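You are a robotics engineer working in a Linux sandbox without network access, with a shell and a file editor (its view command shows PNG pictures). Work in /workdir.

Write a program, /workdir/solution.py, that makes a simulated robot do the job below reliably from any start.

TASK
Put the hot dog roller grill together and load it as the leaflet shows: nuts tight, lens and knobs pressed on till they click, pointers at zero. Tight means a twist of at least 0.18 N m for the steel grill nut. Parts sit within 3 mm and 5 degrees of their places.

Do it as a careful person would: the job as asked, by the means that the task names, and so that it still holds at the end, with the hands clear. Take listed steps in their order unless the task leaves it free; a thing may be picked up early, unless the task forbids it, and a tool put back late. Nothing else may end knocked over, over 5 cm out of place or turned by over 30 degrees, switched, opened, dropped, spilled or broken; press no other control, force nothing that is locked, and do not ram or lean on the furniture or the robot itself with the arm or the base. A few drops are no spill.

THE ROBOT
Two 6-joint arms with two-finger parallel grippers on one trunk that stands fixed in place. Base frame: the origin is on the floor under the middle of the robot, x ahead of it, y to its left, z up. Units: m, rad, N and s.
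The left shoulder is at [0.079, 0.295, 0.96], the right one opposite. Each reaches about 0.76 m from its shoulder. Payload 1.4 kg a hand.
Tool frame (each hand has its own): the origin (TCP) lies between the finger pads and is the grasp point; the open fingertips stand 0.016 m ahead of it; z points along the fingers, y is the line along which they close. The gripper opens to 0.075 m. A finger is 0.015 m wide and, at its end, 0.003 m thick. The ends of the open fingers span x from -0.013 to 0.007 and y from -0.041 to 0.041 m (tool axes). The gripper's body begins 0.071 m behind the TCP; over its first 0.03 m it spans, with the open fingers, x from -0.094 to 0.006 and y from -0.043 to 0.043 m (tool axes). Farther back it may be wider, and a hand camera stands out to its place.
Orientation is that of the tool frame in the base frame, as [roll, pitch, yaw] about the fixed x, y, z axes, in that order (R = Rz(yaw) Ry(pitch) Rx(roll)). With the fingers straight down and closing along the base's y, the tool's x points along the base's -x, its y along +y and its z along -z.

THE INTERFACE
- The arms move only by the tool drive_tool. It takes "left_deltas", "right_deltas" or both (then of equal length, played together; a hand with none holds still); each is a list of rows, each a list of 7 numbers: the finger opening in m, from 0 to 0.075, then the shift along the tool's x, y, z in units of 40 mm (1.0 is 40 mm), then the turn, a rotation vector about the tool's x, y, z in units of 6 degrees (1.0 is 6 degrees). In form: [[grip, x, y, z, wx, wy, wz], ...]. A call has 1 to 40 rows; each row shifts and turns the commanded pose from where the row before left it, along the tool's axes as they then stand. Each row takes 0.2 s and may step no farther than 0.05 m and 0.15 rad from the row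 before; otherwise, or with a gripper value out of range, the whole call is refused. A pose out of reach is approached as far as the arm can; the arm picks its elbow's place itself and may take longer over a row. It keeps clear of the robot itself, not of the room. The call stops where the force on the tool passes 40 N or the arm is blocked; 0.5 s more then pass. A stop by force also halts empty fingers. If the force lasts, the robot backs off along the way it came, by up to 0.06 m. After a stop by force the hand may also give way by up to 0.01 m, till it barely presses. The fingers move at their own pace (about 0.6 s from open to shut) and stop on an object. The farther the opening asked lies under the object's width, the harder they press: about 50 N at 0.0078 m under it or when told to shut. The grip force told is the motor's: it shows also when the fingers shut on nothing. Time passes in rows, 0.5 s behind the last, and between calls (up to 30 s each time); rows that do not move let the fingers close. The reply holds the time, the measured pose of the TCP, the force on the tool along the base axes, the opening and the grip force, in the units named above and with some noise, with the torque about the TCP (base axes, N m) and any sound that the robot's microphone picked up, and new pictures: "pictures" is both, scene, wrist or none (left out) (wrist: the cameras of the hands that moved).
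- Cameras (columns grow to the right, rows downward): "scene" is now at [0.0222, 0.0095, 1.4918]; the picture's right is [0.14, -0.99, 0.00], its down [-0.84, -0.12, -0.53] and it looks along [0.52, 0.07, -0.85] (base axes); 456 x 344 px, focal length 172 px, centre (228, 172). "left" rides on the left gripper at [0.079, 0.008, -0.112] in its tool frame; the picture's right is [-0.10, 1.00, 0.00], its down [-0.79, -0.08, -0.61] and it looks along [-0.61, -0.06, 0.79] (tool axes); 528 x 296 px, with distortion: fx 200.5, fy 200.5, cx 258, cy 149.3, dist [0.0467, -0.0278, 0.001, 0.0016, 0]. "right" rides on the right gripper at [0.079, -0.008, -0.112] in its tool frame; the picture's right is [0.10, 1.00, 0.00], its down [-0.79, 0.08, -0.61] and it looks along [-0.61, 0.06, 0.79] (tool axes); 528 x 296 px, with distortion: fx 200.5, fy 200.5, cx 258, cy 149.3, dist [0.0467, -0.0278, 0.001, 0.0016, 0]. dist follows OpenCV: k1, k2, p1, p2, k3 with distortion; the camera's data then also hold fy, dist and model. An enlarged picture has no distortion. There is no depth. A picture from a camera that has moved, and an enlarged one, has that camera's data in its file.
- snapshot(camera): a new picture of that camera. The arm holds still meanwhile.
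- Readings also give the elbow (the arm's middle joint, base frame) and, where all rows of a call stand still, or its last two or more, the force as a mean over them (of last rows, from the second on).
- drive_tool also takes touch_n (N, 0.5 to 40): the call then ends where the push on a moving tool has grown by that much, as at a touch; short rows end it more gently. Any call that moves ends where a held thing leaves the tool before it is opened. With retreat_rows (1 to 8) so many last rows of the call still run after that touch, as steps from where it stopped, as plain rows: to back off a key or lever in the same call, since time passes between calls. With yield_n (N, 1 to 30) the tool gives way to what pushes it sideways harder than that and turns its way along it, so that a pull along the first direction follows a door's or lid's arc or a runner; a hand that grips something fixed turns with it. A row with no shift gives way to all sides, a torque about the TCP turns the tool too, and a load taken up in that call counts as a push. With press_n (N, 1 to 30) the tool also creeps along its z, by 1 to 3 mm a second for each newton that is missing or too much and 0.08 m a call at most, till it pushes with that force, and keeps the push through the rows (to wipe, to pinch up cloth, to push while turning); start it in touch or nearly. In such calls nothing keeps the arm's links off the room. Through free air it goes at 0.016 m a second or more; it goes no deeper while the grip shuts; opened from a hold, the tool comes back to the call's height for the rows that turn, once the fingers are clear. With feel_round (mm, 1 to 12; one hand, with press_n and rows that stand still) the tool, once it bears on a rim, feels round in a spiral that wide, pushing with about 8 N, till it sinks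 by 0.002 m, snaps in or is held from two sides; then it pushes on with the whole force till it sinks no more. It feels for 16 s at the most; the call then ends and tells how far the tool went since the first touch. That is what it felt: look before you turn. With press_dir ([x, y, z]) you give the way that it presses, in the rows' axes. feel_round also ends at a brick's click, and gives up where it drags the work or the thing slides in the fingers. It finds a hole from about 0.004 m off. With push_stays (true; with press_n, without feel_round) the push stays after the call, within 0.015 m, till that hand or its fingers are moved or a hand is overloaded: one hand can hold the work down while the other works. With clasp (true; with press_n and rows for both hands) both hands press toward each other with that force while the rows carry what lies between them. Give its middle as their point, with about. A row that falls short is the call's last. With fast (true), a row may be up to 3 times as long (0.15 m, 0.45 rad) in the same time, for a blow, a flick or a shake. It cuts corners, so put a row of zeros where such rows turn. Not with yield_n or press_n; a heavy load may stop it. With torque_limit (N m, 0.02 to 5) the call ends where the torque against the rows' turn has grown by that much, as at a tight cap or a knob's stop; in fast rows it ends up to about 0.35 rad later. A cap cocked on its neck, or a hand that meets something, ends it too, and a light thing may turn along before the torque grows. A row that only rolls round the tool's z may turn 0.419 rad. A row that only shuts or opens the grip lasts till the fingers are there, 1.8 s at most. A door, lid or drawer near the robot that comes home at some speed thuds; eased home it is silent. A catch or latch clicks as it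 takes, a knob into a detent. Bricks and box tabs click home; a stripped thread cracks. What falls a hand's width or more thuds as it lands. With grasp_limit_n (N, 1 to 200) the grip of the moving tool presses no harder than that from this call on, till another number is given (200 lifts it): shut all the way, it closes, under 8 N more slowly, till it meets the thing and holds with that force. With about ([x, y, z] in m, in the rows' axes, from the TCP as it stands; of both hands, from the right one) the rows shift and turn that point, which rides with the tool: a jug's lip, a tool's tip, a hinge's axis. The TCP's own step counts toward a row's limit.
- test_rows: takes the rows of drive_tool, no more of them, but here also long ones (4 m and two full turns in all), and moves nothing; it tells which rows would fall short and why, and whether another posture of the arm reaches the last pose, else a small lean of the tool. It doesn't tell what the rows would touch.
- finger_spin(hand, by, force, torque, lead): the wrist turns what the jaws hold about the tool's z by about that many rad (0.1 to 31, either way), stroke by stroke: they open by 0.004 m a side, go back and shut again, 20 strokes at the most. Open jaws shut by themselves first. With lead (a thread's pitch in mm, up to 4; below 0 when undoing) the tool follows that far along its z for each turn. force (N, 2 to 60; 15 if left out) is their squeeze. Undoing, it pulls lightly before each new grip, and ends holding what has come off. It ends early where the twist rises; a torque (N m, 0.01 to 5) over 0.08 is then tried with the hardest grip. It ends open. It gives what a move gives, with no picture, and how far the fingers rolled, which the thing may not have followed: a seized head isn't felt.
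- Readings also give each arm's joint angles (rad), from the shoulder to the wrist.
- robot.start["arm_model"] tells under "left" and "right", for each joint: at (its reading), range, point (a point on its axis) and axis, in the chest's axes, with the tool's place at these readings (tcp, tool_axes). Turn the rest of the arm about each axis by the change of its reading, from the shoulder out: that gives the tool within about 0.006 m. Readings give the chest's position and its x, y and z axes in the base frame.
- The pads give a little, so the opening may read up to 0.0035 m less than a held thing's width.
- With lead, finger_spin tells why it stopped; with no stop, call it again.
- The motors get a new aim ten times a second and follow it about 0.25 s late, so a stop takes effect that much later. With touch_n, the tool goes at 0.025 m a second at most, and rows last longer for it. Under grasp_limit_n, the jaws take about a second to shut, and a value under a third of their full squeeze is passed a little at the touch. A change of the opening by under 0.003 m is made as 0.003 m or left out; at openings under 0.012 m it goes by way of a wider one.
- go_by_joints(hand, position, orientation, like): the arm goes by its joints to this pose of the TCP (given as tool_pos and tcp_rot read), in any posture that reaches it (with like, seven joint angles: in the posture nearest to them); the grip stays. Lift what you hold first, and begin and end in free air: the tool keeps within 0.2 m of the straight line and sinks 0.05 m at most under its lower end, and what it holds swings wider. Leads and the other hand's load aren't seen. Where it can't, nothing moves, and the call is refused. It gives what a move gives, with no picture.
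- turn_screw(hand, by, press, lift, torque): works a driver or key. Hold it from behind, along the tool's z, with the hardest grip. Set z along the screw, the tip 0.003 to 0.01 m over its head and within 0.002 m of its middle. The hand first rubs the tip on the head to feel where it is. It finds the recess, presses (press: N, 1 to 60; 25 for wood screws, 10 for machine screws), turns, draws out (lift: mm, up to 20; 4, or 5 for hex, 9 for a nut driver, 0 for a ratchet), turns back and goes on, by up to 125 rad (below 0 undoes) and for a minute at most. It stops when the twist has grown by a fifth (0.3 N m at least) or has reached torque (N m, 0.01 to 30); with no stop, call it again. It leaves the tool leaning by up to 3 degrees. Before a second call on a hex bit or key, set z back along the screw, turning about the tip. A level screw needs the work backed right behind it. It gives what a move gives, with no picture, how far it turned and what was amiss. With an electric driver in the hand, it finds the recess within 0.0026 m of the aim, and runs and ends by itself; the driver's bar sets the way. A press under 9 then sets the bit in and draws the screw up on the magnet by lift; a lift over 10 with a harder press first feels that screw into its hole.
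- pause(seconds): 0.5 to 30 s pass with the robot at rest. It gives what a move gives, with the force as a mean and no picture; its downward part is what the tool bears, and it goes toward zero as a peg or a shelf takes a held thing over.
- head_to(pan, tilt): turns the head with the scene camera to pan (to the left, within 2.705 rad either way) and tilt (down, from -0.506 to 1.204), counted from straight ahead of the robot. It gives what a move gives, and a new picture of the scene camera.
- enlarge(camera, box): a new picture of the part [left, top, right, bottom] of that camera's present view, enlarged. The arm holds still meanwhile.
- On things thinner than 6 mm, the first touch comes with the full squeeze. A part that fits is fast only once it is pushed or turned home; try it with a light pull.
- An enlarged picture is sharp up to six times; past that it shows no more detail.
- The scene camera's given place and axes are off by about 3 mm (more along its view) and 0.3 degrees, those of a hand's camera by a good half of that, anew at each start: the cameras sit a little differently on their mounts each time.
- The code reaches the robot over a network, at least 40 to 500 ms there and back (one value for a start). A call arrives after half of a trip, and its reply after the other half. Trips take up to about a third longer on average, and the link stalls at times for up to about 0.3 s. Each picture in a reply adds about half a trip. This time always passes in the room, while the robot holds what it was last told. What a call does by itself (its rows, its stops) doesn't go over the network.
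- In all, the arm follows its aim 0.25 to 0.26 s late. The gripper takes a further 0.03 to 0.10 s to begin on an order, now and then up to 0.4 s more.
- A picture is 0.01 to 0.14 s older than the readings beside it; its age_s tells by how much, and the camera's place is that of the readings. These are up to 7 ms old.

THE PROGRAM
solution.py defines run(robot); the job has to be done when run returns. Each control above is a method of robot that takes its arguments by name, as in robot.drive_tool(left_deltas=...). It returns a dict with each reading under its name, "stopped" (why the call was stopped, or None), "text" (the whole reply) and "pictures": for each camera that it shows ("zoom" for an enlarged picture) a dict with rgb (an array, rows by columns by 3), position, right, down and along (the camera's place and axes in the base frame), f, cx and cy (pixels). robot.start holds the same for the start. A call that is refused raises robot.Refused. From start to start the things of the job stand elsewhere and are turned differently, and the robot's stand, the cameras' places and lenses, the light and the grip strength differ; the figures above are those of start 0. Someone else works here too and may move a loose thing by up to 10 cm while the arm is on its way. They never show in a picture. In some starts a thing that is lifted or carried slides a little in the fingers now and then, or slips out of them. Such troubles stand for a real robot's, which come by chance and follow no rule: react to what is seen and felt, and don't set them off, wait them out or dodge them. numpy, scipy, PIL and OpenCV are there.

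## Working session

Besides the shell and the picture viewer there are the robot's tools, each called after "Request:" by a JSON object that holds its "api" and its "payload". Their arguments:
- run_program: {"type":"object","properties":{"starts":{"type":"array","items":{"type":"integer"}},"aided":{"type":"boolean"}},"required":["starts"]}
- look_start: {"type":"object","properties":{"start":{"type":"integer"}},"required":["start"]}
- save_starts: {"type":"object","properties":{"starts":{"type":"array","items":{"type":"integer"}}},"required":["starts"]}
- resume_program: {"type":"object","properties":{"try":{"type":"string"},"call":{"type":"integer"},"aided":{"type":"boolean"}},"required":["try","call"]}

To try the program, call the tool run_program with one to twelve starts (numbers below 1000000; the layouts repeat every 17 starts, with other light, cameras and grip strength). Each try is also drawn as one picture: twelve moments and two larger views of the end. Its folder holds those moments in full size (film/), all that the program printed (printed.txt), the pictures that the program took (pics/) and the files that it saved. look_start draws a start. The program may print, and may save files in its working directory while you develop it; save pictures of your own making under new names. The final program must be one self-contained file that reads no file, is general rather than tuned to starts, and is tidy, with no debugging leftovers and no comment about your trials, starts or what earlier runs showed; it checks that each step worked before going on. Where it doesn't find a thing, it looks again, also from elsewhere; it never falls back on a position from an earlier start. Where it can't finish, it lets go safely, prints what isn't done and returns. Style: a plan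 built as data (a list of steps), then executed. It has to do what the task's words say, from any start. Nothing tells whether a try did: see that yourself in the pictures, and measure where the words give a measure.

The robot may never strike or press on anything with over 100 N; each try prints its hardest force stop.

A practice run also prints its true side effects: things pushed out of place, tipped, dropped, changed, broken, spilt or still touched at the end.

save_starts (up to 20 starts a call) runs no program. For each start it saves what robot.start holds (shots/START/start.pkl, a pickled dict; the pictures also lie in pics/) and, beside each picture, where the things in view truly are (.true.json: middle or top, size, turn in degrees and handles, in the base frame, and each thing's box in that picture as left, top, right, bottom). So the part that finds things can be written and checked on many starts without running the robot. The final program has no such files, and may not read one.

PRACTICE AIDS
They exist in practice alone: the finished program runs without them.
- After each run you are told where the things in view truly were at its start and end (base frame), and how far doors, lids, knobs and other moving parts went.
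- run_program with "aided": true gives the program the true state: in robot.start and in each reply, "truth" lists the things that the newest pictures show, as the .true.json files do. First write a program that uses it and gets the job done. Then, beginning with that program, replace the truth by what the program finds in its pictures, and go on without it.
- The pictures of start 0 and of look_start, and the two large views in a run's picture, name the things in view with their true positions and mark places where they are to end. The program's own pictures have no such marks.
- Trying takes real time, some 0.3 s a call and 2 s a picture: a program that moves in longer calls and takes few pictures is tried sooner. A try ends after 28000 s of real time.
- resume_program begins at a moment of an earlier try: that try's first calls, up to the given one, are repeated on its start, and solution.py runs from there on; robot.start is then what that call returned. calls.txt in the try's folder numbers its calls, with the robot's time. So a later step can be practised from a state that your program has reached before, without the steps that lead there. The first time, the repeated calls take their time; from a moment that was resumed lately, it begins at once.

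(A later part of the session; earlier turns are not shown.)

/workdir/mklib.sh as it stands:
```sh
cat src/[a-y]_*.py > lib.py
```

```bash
        wanted = np.minimum(0.035, 0.004 + 0.3 * norm(tools[2:, None] - tools[:2]).min(axis=1))
        short = (wanted - scene.clearance(arm, q, max(arm.opening, arm.width), 0.035)).clip(0)
        cost = sum(shares) + ((short / 0.005) ** 2).sum()
        if not best or cost < best[0]:
            best = cost, path[1:]
    return best[1]


def rate_tools(scene, arm, tools, opening, lift, but=(), least=3):
    """The cost of bringing the open hand down to each of many poses; infinite where it can't be done."""
    flat = tools.reshape(-1, 4, 4)
    q, room = arm.solve(flat)
    room = np.minimum(room, arm.solve(shifted(flat, lift * MM * EZ))[1] + 0.003) / MM
    costs = np.full(len(flat), np.inf)
    rows = np.flatnonzero(room > least)
    for part in np.array_split(rows, len(rows) // 300 + 1) if len(rows) else ():
        clear = scene.clearance(arm, q[part], opening * MM, but=but) / MM
        costs[part] = np.where(clear > 0.3, 0.1 * (6 - clear).clip(0) ** 2, np.inf) + 25 / room[part]
    return costs.reshape(tools.shape[:-2])


def lean(tools):
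    """How far (degrees) the line between the fingers is from level."""
    return np.abs(np.arcsin(tools[..., 2, 1].clip(-1, 1))) / DEG


def cheapest(tools, costs):
    """For each hold (the last axis of costs), its best pose of the tool and the cost of that."""
    tools, costs = tools.reshape(-1, *tools.shape[-3:]), costs.reshape(-1, costs.shape[-1])
    best = costs.argmin(axis=0), np.arange(costs.shape[1])
    return tools[best], costs[best]


def rate_drops(scene, arm, thing, home, holds):
    """For each hold, the best pose of the tool with the thing at home, and its cost."""
    kind, held = thing.kind, arm.held
    tools = home @ kind.twins[:, None] @ holds
    with scene.supposing(thing, home):
        arm.held = None
        costs = rate_tools(scene, arm, tools, kind.width + 5, kind.entry + 8)
        arm.held = held
    return cheapest(tools, costs + (lean(tools) / 25) ** 2)


def rate_picks(scene, arm, thing, holds):
    """For each hold, the best pose of the tool on the thing where it lies, and its cost."""
    kind = thing.kind
    pads = pose(p=apply(holds, [(0, 0, 0.01)])[:, 0])
    gripped = thing.T @ kind.twins[:, None, None] @ pads @ kind.twists[:, None] @ inv(pads)
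    tools = gripped @ holds
    costs = rate_tools(scene, arm, tools, kind.width + 2 * kind.play, 20) + (lean(tools) / 20) ** 2
    costs += (norm(offset(np.eye(4), kind.twists))[:, None] / (15 * DEG)) ** 2
    twisted = np.isfinite(costs) & (norm(offset(np.eye(4), kind.twists)) > DEG)[:, None]
    costs[twisted] += np.where(scene.room(thing, gripped[twisted], 5 * MM) > 0, 0, np.inf)
    return cheapest(tools, costs)


def rate_holds(holds):
    """Holds near the middle of a thing and from above are the surer ones."""
    off_middle = np.einsum("ij,ij->i", holds[:, :3, 3], unit(holds[:, :3, 0] * (1, 1, 0)))
    return (off_middle / 0.04) ** 2 + (np.arccos(-holds[:, 2, 2]) / (35 * DEG)) ** 2


@dataclass
class Choice:
    """The holds among which an arm may choose, and what each costs."""
    arm: Arm
    holds: np.ndarray
    costs: np.ndarray

    def best(self, count):
        order = np.argsort(self.costs)[:min(count, np.isfinite(self.costs).sum())]
        return Choice(self.arm, self.holds[order], self.costs[order])

    def reach(self, kind, poses):
        """For each pose of a thing, the room that is left in the arm's range at the easiest of the holds."""
        return np.array([self.arm.solve(T @ kind.twins[:, None] @ self.holds)[1].max() for T in poses])


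@dataclass
class Grasp:
    arm: Arm
    thing: Thing
    hold: np.ndarray
    tool: np.ndarray
    cost: float


@dataclass
class Relay:
    """One hand takes a thing as it can and brings it to a place, where the next takes it as it should."""
    first: Grasp
    tool: np.ndarray
    second: Choice
    cost: float


@dataclass
class Pull:
    """A shut fingertip comes down at the tool pose start and draws a thing along by the shift way, to the pose end."""
    arm: Arm
    thing: Thing
    start: np.ndarray
    way: np.ndarray
    push: float
    end: np.ndarray
    cost: float


def least(plans):
    """The cheapest of the plans that can be carried out, or None."""
    return min([plan for plan in plans if plan and np.isfinite(plan.cost)], key=lambda plan: plan.cost, default=None)


def final_holds(scene, arm, thing, home):
    """The holds with which an arm can put a thing at home."""
    holds = thing.kind.holds
    return Choice(arm, holds, rate_holds(holds) + rate_drops(scene, arm, thing, home, holds)[1]).best(80)


def plan_grasp(scene, thing, choice):
    if not len(choice.holds):
        return None
    tools, costs = rate_picks(scene, choice.arm, thing, choice.holds)
    i = (costs + choice.costs).argmin()
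    return least([Grasp(choice.arm, thing, choice.holds[i], tools[i], costs[i] + choice.costs[i])])


def plan_relay(scene, giver, thing, second):
    """What lies in a stand goes from hand to hand in the air; other things are set down on the table."""
    kind, in_air = thing.kind, thing.kind.stand is not None
    if not len(second.holds) or (in_air and giver is second.arm):
        return None
    first = Choice(giver, kind.holds, rate_picks(scene, giver, thing, kind.holds)[1] + rate_holds(kind.holds)).best(40)
    if not len(first.holds):
        return None
    x, y, yaw = grid((0.34, 0.4), (-0.06, 0, 0.06), (-20, 0, 20))
    places = at(x, y, TABLE_Z + 0.18) @ turn(EZ, (90 + yaw) * DEG) if in_air else scene.places(thing)
    reach = np.minimum(first.reach(kind, places), second.best(20).reach(kind, places))
    order = np.argsort(norm(places[:, :2, 3] - thing.T[:2, 3]) - 15 * np.minimum(reach, 0.03))
    relays = []
    for place in places[order[reach[order] > 0.004][:40]]:
        tools, costs = rate_drops(scene, giver, thing, place, first.holds)
        for i in np.argsort(costs + first.costs)[:12 if in_air else 1]:
            if np.isfinite(costs[i]):
                hand = [arm_shape(giver.side, inverse(giver.side, tools[i])[0], kind.width * MM)] * in_air
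                with scene.supposing(thing, place, *hand):
                    grasp = plan_grasp(scene, thing, second.best(20))
                if grasp:
                    grasp, cost = plan_grasp(scene, thing, Choice(giver, first.holds[[i]], first.costs[[i]])), grasp.cost
                    relays.append(Relay(grasp, tools[i], second, first.costs[i] + costs[i] + cost))
        if len(relays) > 11:
            break
    return least(relays)


def fingertip_poses(arm, point, tilts, rolls):
    """Poses of the shut hand, tilted away from the shoulder, with its lowest corner on a point; and their costs."""
    side, tilt, roll = grid((-25, 0, 25), tilts, rolls)
    toward = np.arctan2(*(point - shoulder(arm.side))[1::-1])
    tools = turn(EZ, toward + side * DEG) @ FINGERS_DOWN @ turn(EY, -tilt * DEG) @ turn(EZ, roll * DEG)
    corners = apply(tools, finger_points(0)[:20])
    lowest = corners[np.arange(len(tools)), corners[..., 2].argmin(axis=1)]
    return shifted(tools, point - lowest), (tilt / 45) ** 4 + (side / 40) ** 2


def drawn(T, catch, way, radius):
    """The poses that a thing passes as it slides on the table, caught at a point of its own and drawn along way."""
    poses, step = [T], way / 8
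    for _ in range(8):
        r = T[:3, :3] @ catch
        shift = (radius ** 2 * step + (r @ step) * r) / (radius ** 2 + r @ r)
        T = nudged(T, np.r_[shift, np.cross(r, shift) / radius ** 2])
        poses.append(T)
    return np.array(poses)


def plan_pull(scene, arm, thing, final):
    """The pull after which a thing is best to take, or else the one that brings it nearest."""
    kind, options, pulls = thing.kind, [], []
    anyhow = Choice(arm, kind.holds, rate_holds(kind.holds) + 10)
    tilted = Choice(arm, kind.holds, np.abs(np.arccos(-kind.holds[:, 2, 2]) - 35 * DEG)).best(30)
    for (x, y, *inward), slant, far in itertools.product(kind.catches, (-15, 0, 15), (0.02, 0.035, 0.05, 0.07, 0.1)):
        catch, face = np.array([x, y, 0]), np.r_[inward, 0]
        way = far * apply(turn(EZ, heading(thing.T) + slant * DEG), face)
        poses = drawn(thing.T, catch, way, 0.62 * np.hypot(*kind.face[:2]) * MM)
        if poses[-1, :3, :3] @ face @ way > np.cos(30 * DEG) * far:
            reach = [min(choice.reach(kind, poses[-1:])[0], 0.025) for choice in (final, tilted) if len(choice.holds)]
            options.append((far * 10 - np.mean(reach) * 150, apply(thing.T, catch), way, poses))
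    for cost, catch, way, poses in sorted(options, key=lambda option: option[0]):
        room = scene.room(thing, poses[1:], 5 * MM).min()
        if room < MM:
            continue
        point, way = catch - 0.01 * unit(way) + 0.006 * EZ, way + 0.008 * unit(way)
        tools, costs = fingertip_poses(arm, point, np.arange(20, 66, 5), (-90, -60, 0, 60, 90))
        for shift in (0 * way, way):
            costs = costs + rate_tools(scene, arm, shifted(tools, shift), 0, 15, [thing], 1.5) / 4
        if np.isfinite(costs.min()):
            with scene.supposing(thing, poses[-1]):
                grasp = plan_grasp(scene, thing, final) or plan_grasp(scene, thing, anyhow)
            cost += costs.min() - room / (3 * MM) + (grasp.cost if grasp else 40) / 2
            pulls.append(Pull(arm, thing, tools[costs.argmin()], way, 0, poses[-1], cost))
        if len(pulls) == 16:
            break
    return least(pulls)


def plan_strokes(scene, arm, nut):
    """The longest clockwise stroke about a nut's axis that the hand can make, as poses of the tool."""
    tilt, yaw = np.arange(10, 41, 5), np.arange(55, -56, -5)
    toward = np.arctan2(*(nut.T[:3, 3] - shoulder(arm.side))[1::-1]) / DEG
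    tools = at(*nut.T[:3, 3]) @ pinch((0, 0, 12), toward + yaw, tilt[:, None], 5)
    able = np.isfinite(rate_tools(scene, arm, tools, 50, 10, [nut], 9))
    runs = [list(run) for row in zip(tools, able) for ok, run in itertools.groupby(zip(*row), lambda p: p[1]) if ok]
    return np.array([tool for tool, _ in max(runs, key=len, default=[])])


EOF
cat > src/j_job.py <<'EOF'
# ---------------------------------------------------------------- the skills

class Job:
    SNAP_PUSHES = 2, 6, 10, 14, 17, 20, 23, 26, 29
    TIGHT = 0.26

    def __init__(self, robot):
        self.robot, self.head, self.scene = robot, Head(robot), None
        self.arms = [Arm(robot, side) for side in SIDES]
        self.thing = None

    # -- finding things with the head

    def head_screens(self, but=()):
        placed = [(thing.kind.shape, thing.T) for thing in self.scene.things if thing.placed and thing not in but]
        near = [(CHEST, np.eye(4)), *[(arm.shape(), np.eye(4)) for arm in self.arms]]
        return ([(shape, T, 0.002) for shape, T in self.scene.solids()[:2] + placed]
                + [(shape, T, 0.008) for shape, T in near])

    def clear_view(self, points):
        """Take the arms out of the head's way."""
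        for arm in self.arms:
            postures = arm.q, PARKED, RAISED
            hidden = [arm_shape(arm.side, q).hides(self.head.wide.camera[:3, 3], points, 0.01).mean() for q in postures]
            best = np.argmin(np.add(hidden, (0, 0.01, 0.02)))
            if best:
                self.travel(arm, postures[best])

    def panorama(self):
        self.clear_view(self.scene.spots()[::37])
        return stitch(self.head.tiles(self.scene.grill), self.scene.grill, (-0.3, 0.36), (-0.6, 0.6))

    def survey(self):
        """Find the grill and all the parts."""
        for arm in self.arms:
            arm.swing([PARKED], 0.035)
        self.scene = Scene(self.head.find_grill())
        view = self.panorama()
        for kind in KINDS:
            for T in search(kind, view, self.scene.spots(), self.head_screens(), kind.count):
                self.scene.things.append(Thing(kind, T, resting(kind, T, 2.5, 1.5)))
                self.scene.fixtures += [(kind.stand, level(T, T[2, 3]))] if kind.stand else []

    def find_again(self, thing):
        """Look for a thing near where it was."""
        scene, kind = self.scene, thing.kind
        middle = level(thing.T, TABLE_Z)[:3, 3]
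        self.clear_view(padded(middle, 0.1))
        spots = scene.spots(but=[thing])
        found = search(kind, self.head.view(padded(middle, 0.2)), spots[norm(spots - middle) < 0.15],
                       self.head_screens(), 1)
        if found:
            thing.T, thing.doubt = found[0], resting(kind, found[0], 3, 2)
        return bool(found)

    # -- moving, and looking with the hands

    def travel(self, arm, q):
        for other in self.arms:
            if other is not arm and not other.held and norm(other.q - PARKED) > 0.2 and norm(other.q - RAISED) > 0.2:
                other.swing(route(self.scene, other, PARKED), 0.035)
        arm.swing(route(self.scene, arm, q), 0.025 if arm.held else 0.035)

    def travel_to(self, arm, tool):
        self.travel(arm, arm.solve(tool)[0])

    def screens(self, arm, but=()):
        return arm.screens() + [(shape, T, 0.5 * MM) for shape, T in self.scene.solids([arm.held, *but])]

    def see_grill(self, arm, view, **search):
        screens = [screen for screen in self.screens(arm) if screen[0] is not GRILL]
        return arm.observe(GRILL, lambda x: self.scene.grill, [view], spread(0.1, 0.03), screens, 0.35, **search)

    def calibrate(self, arm):
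        """Learn where the hand's camera sits, and how the arm's readings differ from its true pose."""
        scene, target = self.scene, apply(self.scene.grill, (-0.02, 0, 0.05))
        toward = np.arctan2(*(target - shoulder(arm.side))[1::-1])
        arm.opening = 0.075
        for i, (tilt, roll, far) in enumerate(((25, 0, 0.22), (40, 60, 0.15), (25, -60, 0.15))):
            more, back = grid(np.arange(0, 31, 5), np.arange(0, 0.3, 0.03))
            tools = (at(*target) @ turn(EZ, toward) @ FINGERS_DOWN @ turn(EY, -(tilt + more) * DEG)
                     @ turn(EZ, roll * DEG) @ at(z=-far - back))
            q, room = arm.solve(tools)
            able = (room > 0.01) & (scene.clearance(arm, q, 0.075, 0.05) > 0.045)
            self.travel(arm, q[np.where(able, more / 200 + back, np.inf).argmin()])
            if i == 0:
                view = arm.view(apply(arm.tool(), finger_points(arm.width)[:70]), 2)
                arm.observe(finger_outlines(arm.width), arm.tool, [view], spread(0.3, 0.2))
                self.see_grill(arm, arm.view(padded(target, 0.25)), samples=5000)
            self.see_grill(arm, arm.view(apply(scene.grill, np.concatenate(GRILL.corners))))
        arm.calibrated = True

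    def see_thing(self, arm, thing):
        kind = thing.kind
        view = arm.view(padded(apply(thing.T, kind.shape.surface()), 0.012))
        fit = arm.observe(kind.shape, lambda x: thing.T, [view], thing.doubt, self.screens(arm, [thing]), 0.3)
        if not fit:
            raise Trouble(f"the {kind.name} isn't where it was")
        thing.T = fit.T

    def see_held(self, arm, view=None):
        """Look how the load sits in the fingers, where it may have slid."""
        shape = arm.held.kind.shape
        view = view or arm.view(padded(apply(arm.load(), shape.surface()), 0.008))
        screens = [screen for screen in self.screens(arm) if screen[0] is not shape]
        arm.P[arm.GRIP, arm.GRIP] += spread((2, 0, 2), (0, 2.5 if arm.held.kind.period else 1, 0))
        return arm.observe(shape, arm.load, [view], spread(0.05, 0.03), screens, 0.28, enough=0.9)

    def aim_at(self, arm, goal):
        """Look at the load and at the grill around its goal."""
        view = arm.view(padded(apply(np.array([arm.load(), goal]), arm.held.kind.shape.surface()), 0.025))
        return self.see_held(arm, view), self.see_grill(arm, view)

    # -- getting hold of a thing

    def fetch(self, things, home):
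        """Get one of the things into a hand that can put it at home. Returns that arm."""
        scene = self.scene
        for done in range(14):
            finals = [final_holds(scene, arm, things[0], home) for arm in self.arms]
            plan = least(plan_grasp(scene, thing, final) for thing in things for final in finals)
            if not plan or plan.cost > 8 + 2 * done + min(final.costs.min(initial=np.inf) for final in finals):
                plan = (least(plan_relay(scene, arm, thing, final)
                              for thing in things for arm in self.arms for final in finals)
                        or plan or least(plan_pull(scene, final.arm, thing, final) for thing in things for final in finals))
            if not plan:
                break
            arms = [plan.first.arm, plan.second.arm] if isinstance(plan, Relay) else [plan.arm]
            for arm in [arm for arm in arms if not arm.calibrated][:1]:
                self.calibrate(arm)
                break
            else:
                {Grasp: self.pick, Relay: self.relay, Pull: self.pull}[type(plan)](plan)
                if arms[-1].held:
                    return arms[-1]
        raise Trouble(f"no hand gets hold of the {things[0].kind.name}")

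    def pull(self, pull):
        arm, thing = pull.arm, pull.thing
        self.thing, on_thing, arm.opening = thing, inv(thing.T) @ pull.start, 0
        self.travel_to(arm, arm.above(pull.start, 0.04))
        self.see_thing(arm, thing)
        start = thing.T @ on_thing
        arm.settle(arm.above(start, 0.016), 2, 3, 2, 3)
        arm.settle(start, 2.5, 2, 3, 2)
        for share in (0.33, 0.67, 1):
            miss = arm.move(shifted(start, share * pull.way), 0.005, push=-pull.push * EZ)
            arm.lead[:3] += (0.6 * miss[:3]).clip(-0.006, 0.006)
        arm.move(shifted(start, pull.way), 0.005)
        arm.relax()
        arm.move(shifted(arm.tool(), 0.03 * EZ - 0.004 * unit(pull.way)))
        thing.T = pull.end
        self.find_again(thing)

    def pick(self, grasp, giver=None):
        arm, thing, kind = grasp.arm, grasp.thing, grasp.thing.kind
        self.thing, on_thing, arm.opening = thing, inv(thing.T) @ grasp.tool, (kind.width + 2 * kind.play) * MM
        self.travel_to(arm, arm.above(grasp.tool, 0.045))
        self.see_thing(arm, thing)
        tool = thing.T @ on_thing
        arm.lead += 0.7 * arm.move(arm.above(tool, 0.02)).clip(-0.006, 0.006)
        arm.settle(tool, 1.5, 1.2, 1.0, 4)
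        miss = offset(np.eye(4), inv(tool) @ arm.tool()) * (1, 0, 1, 0, 1, 0)
        arm.jaws(0, grasp_limit_n=kind.squeeze)
        if not arm.grips(kind):
            raise Trouble(f"the fingers missed the {kind.name}")
        if giver:
            self.release(giver)
            self.travel(giver, PARKED)
        arm.held, arm.lead = thing, np.zeros(6)
        arm.set_grip(inv(grasp.hold @ nudged(np.eye(4), miss)), spread((1, 0.6, 1), (1.5, 2, 1.5)))
        arm.move(arm.above(arm.tool(), 0.035), 0.008)
        self.see_held(arm)

    def relay(self, relay):
        giver, thing = relay.first.arm, relay.first.thing
        self.pick(relay.first)
        if not thing.kind.stand:
            return self.set_down(giver, relay.tool @ inv(relay.first.hold))
        self.travel_to(giver, relay.tool)
        self.see_held(giver)
        thing.doubt = spread(3, 1.5)
        with self.scene.supposing(thing, giver.load(), giver.shape()):
            grasp = plan_grasp(self.scene, thing, relay.second)
            if not grasp:
                raise Trouble(f"the other hand can't take the {thing.kind.name} over")
            self.pick(grasp, giver)

    # -- putting it down

    def set_down(self, arm, place):
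        def over(height):
            return arm.above(place @ inv(arm.in_hand()), height * MM)

        thing = arm.held
        self.travel_to(arm, over(35))
        self.lower(arm, over, 22, 0)
        self.release(arm)
        thing.T = level(thing.T, TABLE_Z)
        thing.doubt = resting(thing.kind, thing.T, 3, 2)

    def seat(self, arm, home):
        """Bring the load over its home and let it down there."""
        thing, kind = arm.held, arm.held.kind
        tool, _ = rate_drops(self.scene, arm, thing, home, inv(arm.in_hand())[None])
        goal = home @ kind.twins[norm(offset(home @ kind.twins, tool[0] @ arm.in_hand())).argmin()]

        def over(height):
            return shifted(goal, height * MM * EZ) @ inv(arm.in_hand())

        self.travel_to(arm, over(kind.entry + 24))
        for _ in range(4):
            self.aim_at(arm, goal)
            arm.lead += 0.8 * arm.move(over(kind.entry + 11))
            arm.settle(over(kind.entry + 5), 1.5, 2.5, 0.8, 3)
            self.aim_at(arm, goal)
            arm.settle(over(kind.entry + 3), 0.7, 2.5, 0.5)
            if self.lower(arm, over, kind.entry, kind.proud):
                return
            arm.move(over(kind.entry + 22), 0.008)
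        raise Trouble(f"the {kind.name} doesn't go into its place")

    def lower(self, arm, over, height, floor):
        """Let the load down to the floor height in steps, pushing a little where it lags. False if it is blocked."""
        push, moment = 0, arm.moment
        while push < 5 and norm(arm.moment - moment) < 0.35:
            goal = max(height - 7, floor)
            miss = arm.move(over(goal), 0.003, push=-push * EZ)
            height, before = goal - miss[2] / MM, height
            if height < floor + 1.5 and (push > arm.held.kind.weight or arm.held.kind is WIENER):
                return True
            push += 1.2 * (before - height < 3 or goal == floor)
        return height < floor + 2.5

    def release(self, arm):
        """Open the fingers as far as there is room, and lift the hand off."""
        thing, kind = arm.held, arm.held.kind
        arm.held = None
        arm.relax()
        thing.T = arm.load()
        openings = (kind.width + np.linspace(5, 2 * kind.play, 5)) * MM
        rooms = [self.scene.clearance(arm, arm.q[None], opening, 0.003, [thing])[0] for opening in openings]
        arm.jaws(openings[np.argmax(rooms + 0.3 * openings)], grasp_limit_n=200)
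        arm.move(arm.above(arm.tool(), 0.035), 0.008)

    def check(self, arm, thing, home):
        """Look whether a thing sits at home."""
        kind = thing.kind
        goal = home @ kind.twins[norm(offset(home @ kind.twins, thing.T)).argmin()]
        view = arm.view(padded(apply(goal, kind.shape.surface()), 0.03))
        screens = self.screens(arm, [thing])
        self.see_grill(arm, view)
        doubt = spread(1.5, 1.5) if kind.period else spread((0.4, 0.4, 2), (1, 1, 2))
        fit = locate(kind.shape, goal, doubt, [view], screens)
        thing.T = goal
        return fit, offset(goal, fit.T)

    def put(self, kind, home, drop=0.0):
        """Put a loose part of a kind at home. Returns the part."""
        holding = [arm for arm in self.arms if arm.held]
        arm = holding[0] if holding else self.fetch(self.scene.loose(kind), shifted(home, drop * EZ))
        thing = arm.held
        self.seat(arm, shifted(home, drop * EZ))
        self.release(arm)
        self.check(arm, thing, shifted(home, kind.proud * MM * EZ))
        thing.placed = True
        return thing

    # -- fastening it

    def tighten(self, nut, home):
        """Screw a nut down, stroke by stroke, until the fingers feel it tight."""
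        nut.T = shifted(home, 1.5 * MM * EZ)
        arm, tools = max([(arm, plan_strokes(self.scene, arm, nut)) for arm in self.arms], key=lambda p: len(p[1]))
        if not arm.calibrated:
            self.calibrate(arm)
        arm.opening = 0.05
        self.travel_to(arm, arm.above(tools[0], 0.03))
        self.see_grill(arm, arm.view(padded(nut.T[:3, 3], 0.07)))
        squeeze, twists = 12, []
        for _ in range(int(9 * 72 / len(tools))):
            arm.settle(tools[0], 1.5, 2, 1.5, 3)
            arm.jaws(0, grasp_limit_n=squeeze)
            if not arm.grips(NUT):
                raise Trouble("the fingers missed the nut")
            arm.follow(tools[1:] @ inv(tools[0]) @ arm.tool(), push=-2 * EZ)
            twists.append(arm.moment[2])
            arm.relax()
            arm.jaws(0.05)
            if len(twists) > 3 and min(twists[-2:]) > self.TIGHT:
                break
            arm.follow(tools[-2::-2])
        arm.move(arm.above(arm.tool(), 0.035), 0.008)
        nut.T = home
        return twists

    def press(self, thing, home):
        """Press a part onto its post with the shut fingertips until it snaps."""
        top = apply(home, (0, 0, np.concatenate(thing.kind.shape.corners)[:, 2].max() + thing.kind.proud * MM))
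        options = []
        for arm in self.arms:
            tools, costs = fingertip_poses(arm, top, (15, 20, 25), [0])
            costs = costs * 10 + rate_tools(self.scene, arm, tools, 0, 20, [thing]) + 3 * (not arm.calibrated)
            options.append(Grasp(arm, thing, None, tools[costs.argmin()], costs.min() + norm(arm.tool()[:3, 3] - top)))
        arm, tool = least(options).arm, least(options).tool
        if not arm.calibrated:
            self.calibrate(arm)
        arm.opening = 0
        self.travel_to(arm, arm.above(tool, 0.025))
        self.see_grill(arm, arm.view(padded(top, 0.07)))
        arm.settle(arm.above(tool, 0.006), 1, 2.5, 1.5, 4)
        arm.sounds = ""
        for push in self.SNAP_PUSHES:
            arm.move(tool, 0.005, push=-push * EZ)
            if "snap" in arm.sounds or "click" in arm.sounds:
                break
        arm.move(tool, 0.012)
        arm.move(arm.above(tool, 0.035))
        thing.T = home
        return push, arm.sounds

    # -- after a mishap

    def recover(self):
        """Take the hands clear of the work, and look for what is no longer where it was."""
        for arm in self.arms:
            held, arm.held = arm.held, None
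            if held or arm.tool()[2, 3] < TABLE_Z + 0.16:
                arm.relax()
                if held and arm.grips(held.kind):
                    arm.held = held
                elif held:
                    held.T = arm.load()
                elif arm.width > MM:
                    arm.jaws(max(arm.opening, arm.width + 0.008), grasp_limit_n=200)
                arm.move(arm.above(arm.tool(), 0.03), 0.008)
        if self.thing and not self.thing.placed and not any(arm.held for arm in self.arms):
            self.find_again(self.thing)

    def persist(self, name, action, *arguments):
        for _ in range(6):
            try:
                return action(*arguments)
            except (Trouble, self.robot.Refused) as trouble:
                print(f"{name}: {trouble}")
                self.recover()
        raise Trouble("it went wrong too often")


EOF
cat > src/k_plan.py <<'EOF'
# ---------------------------------------------------------------- the plan

@dataclass
class Step:
    """Put a part of a kind at a place in the grill's frame (mm, degrees), and fasten it."""
    name: str
    kind: Kind
    place: tuple
    fasten: object = None
    drop: float = 0  # how far over its place it is let go


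def make_plan():
    sides = ("left", 1), ("right", -1)
    return [
        Step("drip pan", PAN, (BED_X, 0, DECK_Z, 90)),
        *[Step(f"roller {i + 1}", ROLLER, (x, 0, AXLE_Z, 90)) for i, x in enumerate(SLOT_XS[::-1])],
        *[Step(f"{side} axle cover", COVER, (BED_X, j * STUD_Y, WALL_Z, 0)) for side, j in sides],
        *[Step(f"{side} nut", NUT, (BED_X, j * STUD_Y, WALL_Z + COVER_HEIGHT, 0), Job.tighten) for side, j in sides],
        Step("lens", LENS, (SHAFT_X, 0, DECK_Z, 0), Job.press),
        *[Step(f"{side} knob", KNOB, (SHAFT_X, j * SHAFT_Y, DECK_Z, 0), Job.press) for side, j in sides],
        Step("splash guard", GUARD, (BRACKET_X, 0, DECK_Z, 90)),
        *[Step(f"wiener {i + 1}", WIENER, (x - 15, 0, 90.7, 90), drop=8) for i, x in enumerate(SLOT_XS[:0:-1])],
    ]


def carry_out(job, step):
    home = job.scene.grill @ at(*np.multiply(step.place[:3], MM)) @ turn(EZ, step.place[3] * DEG)
    thing = job.persist(step.name, job.put, step.kind, home, step.drop * MM)
    if step.fasten:
        return job.persist(step.name, step.fasten, job, thing, home)


EOF
sed -i 's/^import itertools$/import itertools\nfrom contextlib import contextmanager/' src/a_geom.py
cat > exp/common.py <<'EOF'
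def which(robot):
    import glob
    for f in glob.glob('/workdir/shots/*/start.pkl'):
        s=pickle.load(open(f,'rb'))
        if norm(np.subtract(s['left_tool_pos'],robot.start['left_tool_pos']))+norm(s['pictures']['scene']['position']-np.array(robot.start['pictures']['scene']['position']))<0.0015: return int(f.split('/')[-2])
def snap(job,arm,name,pts):
    v=arm.view(pts); cv2.imwrite(f'z_{LOG[0].n:04d}_{name}.jpg',v.rgb[:,:,::-1]); return v
def hsnap(job,name,pts):
    v=job.head.view(pts); cv2.imwrite(f'z_{LOG[0].n:04d}_{name}.jpg',v.rgb[:,:,::-1]); return v
def traced(cls,name,before=None,after=None):
    f=getattr(cls,name)
    def g(self,*a,**k):
        if before: log(N(),'>>',name,before(self,*a,**k))
        r=f(self,*a,**k)
        if after: log(N(),'<<',name,after(self,r,*a,**k))
        return r
    setattr(cls,name,g)
def tilt(T): return np.arccos(-T[2,2])/DEG
traced(Job,'pick',lambda j,g,*a:f'{g.thing.kind.name} {g.arm.side} cost {g.cost:.1f} hold {F(g.hold[:3,3]*1e3,0)} tilt {tilt(g.hold):.0f} lean {lean(g.tool):.0f} '+show(j,g.thing.T))
traced(Job,'pull',lambda j,p:f'{p.thing.kind.name} {p.arm.side} cost {p.cost:.1f} tilt {tilt(p.start):.0f} push {p.push} '+show(j,p.thing.T)+' way '+F(p.way*1e3,0)+' to '+show(j,p.end),lambda j,r,p:show(j,p.thing.T))
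traced(Job,'relay',lambda j,r:f'{r.first.thing.kind.name} {r.first.arm.side}->{r.second.arm.side} cost {r.cost:.1f} to '+show(j,r.tool@inv(r.first.hold)))
traced(Job,'find_again',None,lambda j,r,t:f'{t.kind.name} {r} '+show(j,t.T))
traced(Job,'lower',None,lambda j,r,arm,*a:f'{r} '+show(j,arm.load()))
traced(Job,'recover',lambda j:'')
_check=Job.check
def check(self,arm,thing,home):
    r=_check(self,arm,thing,home); fit=LAST['fit']; v,cam=LAST['views'][0]; overlay(v,thing.kind.shape,fit.T,self.screens(arm,[thing]),f'{LOG[0].n:04d}_check {fit.share:.2f}')
    log(N(),'<< check',thing.kind.name,f'share {fit.share:.2f} n {fit.count} off',F(offset(LAST['prior'],fit.T)*U),'sd',F(np.sqrt(np.diag(fit.covariance))*U,2)); return r
Job.check=check
_follow=Arm.follow
def follow(self,poses,*a,**k):
    r=_follow(self,poses,*a,**k); log(N(),'  fo',self.side[0],len(poses),'miss',F(r*U),'F',F(self.force),'M',F(self.moment,2),f'w {self.width*1e3:.1f} f {self.squeeze:.0f}'); return r
Arm.follow=follow
def go(job,steps):
    for step in steps:
        checkpoint(job,step.name.replace(' ','_')); log(N(),'== STEP',step.name,f't {LOG[0].t:.0f} cpu {time.process_time():.0f}')
        r=carry_out(job,step)
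        if r: print(step.name,F(r,2) if isinstance(r,list) else r)
    for a in job.arms: job.travel(a,PARKED)
    checkpoint(job,'end'); hsnap(job,'end',padded(H(job,0,0,60)[:3,3],0.16))
EOF
cat > exp/e13.py <<'EOF'
def run(robot):
    robot=Rec(robot); job=begin(robot); job.survey(); sc=job.scene
    say([sum(t.kind is k for t in sc.things) for k in KINDS]); go(job,make_plan())
EOF
python3 - <<'EOF'
s=open('/workdir/exp/rec.py').read()
s=s.replace("for s,T in job.scene.fixtures[3:]]","for s,T in job.scene.fixtures[2:]]").replace("things=[(t.kind.name,t.T,t.placed)","things=[(t.kind.name,t.T,t.doubt,t.placed)").replace("[Thing(K[n],T,p) for n,T,p in st['things']]","[Thing(K[n],*r) for n,*r in st['things']]")
s=s.replace("""            for line in r['text'].split('\\n'):
                if any(w in line.lower() for w in ('sound','click','heard','thud','crack')): log(f'#{s.n} TEXT',line[:200])
""","""            if r.get('heard'): log(f'#{s.n} HEARD',r['heard'])
""")
open('/workdir/exp/rec.py','w').write(s)
EOF
cat > mock.py <<'EOF'
"""kinematic stand-in: python3 mock.py START[:seed] ...  (runs the plan with perfect tracking and perfect sight)"""
import sys,os,pickle,json,glob,time,numpy as np,types
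os.makedirs('/tmp/mock%d'%os.getpid(),exist_ok=True); os.chdir('/tmp/mock%d'%os.getpid())
S=types.ModuleType('sol'); sys.modules['sol']=S; exec(compile(open('/workdir/lib.py').read(),'lib.py','exec'),S.__dict__)
globals().update({k:v for k,v in S.__dict__.items() if not k.startswith('__')})
class Robot:
    class Refused(Exception): pass
    def __init__(s,n):
        s.start=pickle.load(open(f'/workdir/shots/{n}/start.pkl','rb')); s.state={k:v for k,v in s.start.items() if k!='pictures'}; s.state.update(stopped=None,text='',pictures={}); s.job=None; s.worst=(1,'')
        s.T={h:pose(Rotation.from_euler('xyz',s.start[h+'_tcp_rot']).as_matrix(),s.start[h+'_tool_pos']) for h in SIDES}
    def drive_tool(s,**k):
        for h in SIDES:
            for r in k.get(h+'_deltas',[]):
                d=np.array(r[1:])*np.repeat((0.04,6*DEG),3); assert norm(d[:3])<=0.05 and norm(d[3:])<=0.15,d
                s.T[h]=s.T[h]@nudged(np.eye(4),d); s.state['t']+=0.2; t=s.job.thing
                s.state.update({h+'_tool_pos':s.T[h][:3,3].copy(),h+'_tcp_rot':Rotation.from_matrix(s.T[h][:3,:3]).as_euler('xyz'),h+'_gripper_width':r[0] or (t.kind.width*MM if t else 0),h+'_contact_force':np.zeros(3),h+'_moment':np.array([0,0,0.3]),h+'_gripper_force':50,'heard':'snap'})
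        s.state['t']+=0.7; return dict(s.state)
    def enlarge(s,**k): s.state['t']+=0.3; return dict(stopped=None,text='',pictures={'zoom':dict(s.start['pictures'][k['camera']],dist=None)})
def scene_of(n,seed):
    tr=json.load(open(f'/workdir/shots/{n}/pics/000_scene.true.json'))['things']
    g=[t for t in tr if t['name']=='roller grill'][0]; G=at(*g['centre'][:2],0.74)@turn(EZ,(g['yaw']+90)*DEG)
    sc=Scene(G); K={'pan':PAN,'roller':ROLLER,'cover':COVER,'guard':GUARD,'wiener':WIENER,'nut':NUT,'knob':KNOB}
    for t in tr:
        k=K.get(t['name'].split()[-1])
        if k:
            T=at(*t['centre'][:2],0.74+k.rest*MM)@turn(EZ,(t['yaw']+90*(k in(COVER,KNOB)))*DEG); sc.things.append(Thing(k,T,spread(1,1)))
            if k.stand: sc.fixtures.append((k.stand,T))
    for k,x,y in ((LENS,-.17,0),(KNOB,-.19,-.06),(NUT,-.16,-.12)): sc.things.append(Thing(k,G@at(x,y)@turn(EZ,n*1.3),spread(1,1)))
    if seed:
        for t in sc.things:
            if t.kind in (PAN,COVER):
                for _ in range(200):
                    T=nudged(t.T,np.r_[RNG.uniform(-.04,.04,2),0,0,0,RNG.uniform(-1.57,1.57)])
                    if sc.room(t,T[None],0.01)[0]>0.008: t.T=T; break
    return sc
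def survey(self):
    for arm in self.arms: arm.swing([PARKED],0.035)
    self.scene=scene_of(START,SEED)
def observe(self,shape,place,views,*a,**k): return Fit(place(self.x),np.eye(6)*1e-8,0.8,100)
def find_again(self,t):
    for _ in range(20):
        T=nudged(t.T,np.r_[RNG.normal(size=2)*0.005,0,0,0,RNG.normal()*6*DEG])
        if self.scene.room(t,T[None],0.005)[0]>0: t.T=T; break
    return True
Job.survey=survey; Arm.observe=observe; Job.find_again=find_again; Arm.give=lambda s,q,w=None:np.zeros(6); S.locate=lambda shape,T,*a,**k:Fit(T,np.eye(6)*1e-8,0.8,100)
LINE=[]
def tr(name,f):
    g=getattr(Job,name)
    def h(self,p,*a): LINE.append(f(self,p)); return g(self,p,*a)
    setattr(Job,name,h)
def show(job,T): L=inv(job.scene.grill)@T; return f'({L[0,3]*1e3:.0f},{L[1,3]*1e3:.0f},{heading(L)/DEG%180:.0f})'
tr('pick',lambda j,g:f'{g.arm.side[0]}{g.cost:.0f}'); tr('pull',lambda j,p:f'PULL{"top" if p.push else ""}{show(j,p.thing.T)*VERB}{show(j,p.end)*VERB}'); tr('relay',lambda j,r:f'RELAY{show(j,r.tool@inv(r.first.hold))*VERB}')
VERB=int(os.environ.get('VERB',0)); ONLY=os.environ.get('ONLY','').split(',')
if __name__=='__main__':
    for a in sys.argv[1:]:
        START,SEED=(list(map(int,a.split(':')))+[0])[:2]; RNG=np.random.default_rng(START*100+SEED); robot=Robot(START); robot.job=job=Job(robot); job.survey(); LINE.clear(); t0=time.process_time(); last=None
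        job.persist=lambda name,action,*args:action(*args)
        for step in make_plan():
            home=job.scene.grill@at(*np.multiply(step.place[:3],MM))@turn(EZ,step.place[3]*DEG)
            if step.kind is not last: LINE.append('|'+step.kind.name.split()[-1][:3]); last=step.kind
            try:
                if not any(w in step.name for w in ONLY): raise KeyError
                carry_out(job,step)
            except (Trouble,KeyError) as e:
                if isinstance(e,Trouble): LINE.append(f'**FAIL {e} {show(job,job.scene.loose(step.kind)[0].T)}**')
                t=job.scene.loose(step.kind)[0]; t.T,t.placed=home,True
                for arm in job.arms: arm.held=None
        print(a,' '.join(LINE),f't {robot.state["t"]:.0f} cpu {time.process_time()-t0:.0f}',flush=True)
EOF
cat > pm.sh <<'EOF'
# parallel mock
export OMP_NUM_THREADS=1 OPENBLAS_NUM_THREADS=1; sh mklib.sh; echo "$@" | tr ' ' '\n' | timeout 560 xargs -P2 -n1 python3 mock.py 2>&1 | sort -n
EOF
sh mk.sh e13; sh pm.sh 7 10
```

```text
7 |pan r5 |rol l5 l5 l4 l4 l3 |cov l6 PULL l9 |nut l2 r3 |len l3 |kno l3 r3 |gua r4 |wie r7 r5 r4 r3 t 723 cpu 12
10 |pan r7 |rol l5 l5 l4 l4 l3 |cov l4 l8 |nut l2 r3 |len l3 |kno l3 r3 |gua r4 |wie r7 r5 r4 r3 t 696 cpu 9
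```

```bash
cd /workdir && ls && wc -l src/*.py && cat mk.sh pm.sh && cat exp/e13.py && ls runs | tail -8
```

```text
armerr.pkl
armerr.py
armfit.py
armfit2.py
armfit3.py
ba0.py
dev.py
exp
feas.py
fitgrill.py
fitparts.py
gp.pkl
lib.py
lib_old.py
mk.sh
mklib.sh
mock.py
mock_more.py
models0.py
models1.py
mont.py
pics
pm.sh
rep.py
runs
shots
solution.py
src
src_ctx3
start0
survey_dev.py
t1.py
t2.py
topview.py
track.py
v
  107 src/a_geom.py
  129 src/b_shape.py
  176 src/c_kit.py
  210 src/d_vision.py
   77 src/e_kinematics.py
  150 src/f_kinds.py
  208 src/g_arm.py
   60 src/h_head.py
  309 src/i_scene.py
  349 src/j_job.py
   33 src/k_plan.py
   43 src/kin0.py
 1851 total
sh mklib.sh; cat lib.py exp/rec.py exp/common.py exp/$1.py > solution.py; python3 -c "import ast;ast.parse(open('solution.py').read())"
# parallel mock
export OMP_NUM_THREADS=1 OPENBLAS_NUM_THREADS=1; sh mklib.sh; echo "$@" | tr ' ' '\n' | timeout 560 xargs -P2 -n1 python3 mock.py 2>&1 | sort -n
def run(robot):
    robot=Rec(robot); job=begin(robot); job.survey(); sc=job.scene
    say([sum(t.kind is k for t in sc.things) for k in KINDS]); go(job,make_plan())
013_start7
014_start7
015_start3
015_start7
015_start9
016_start10
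016_start11
016_start7
```

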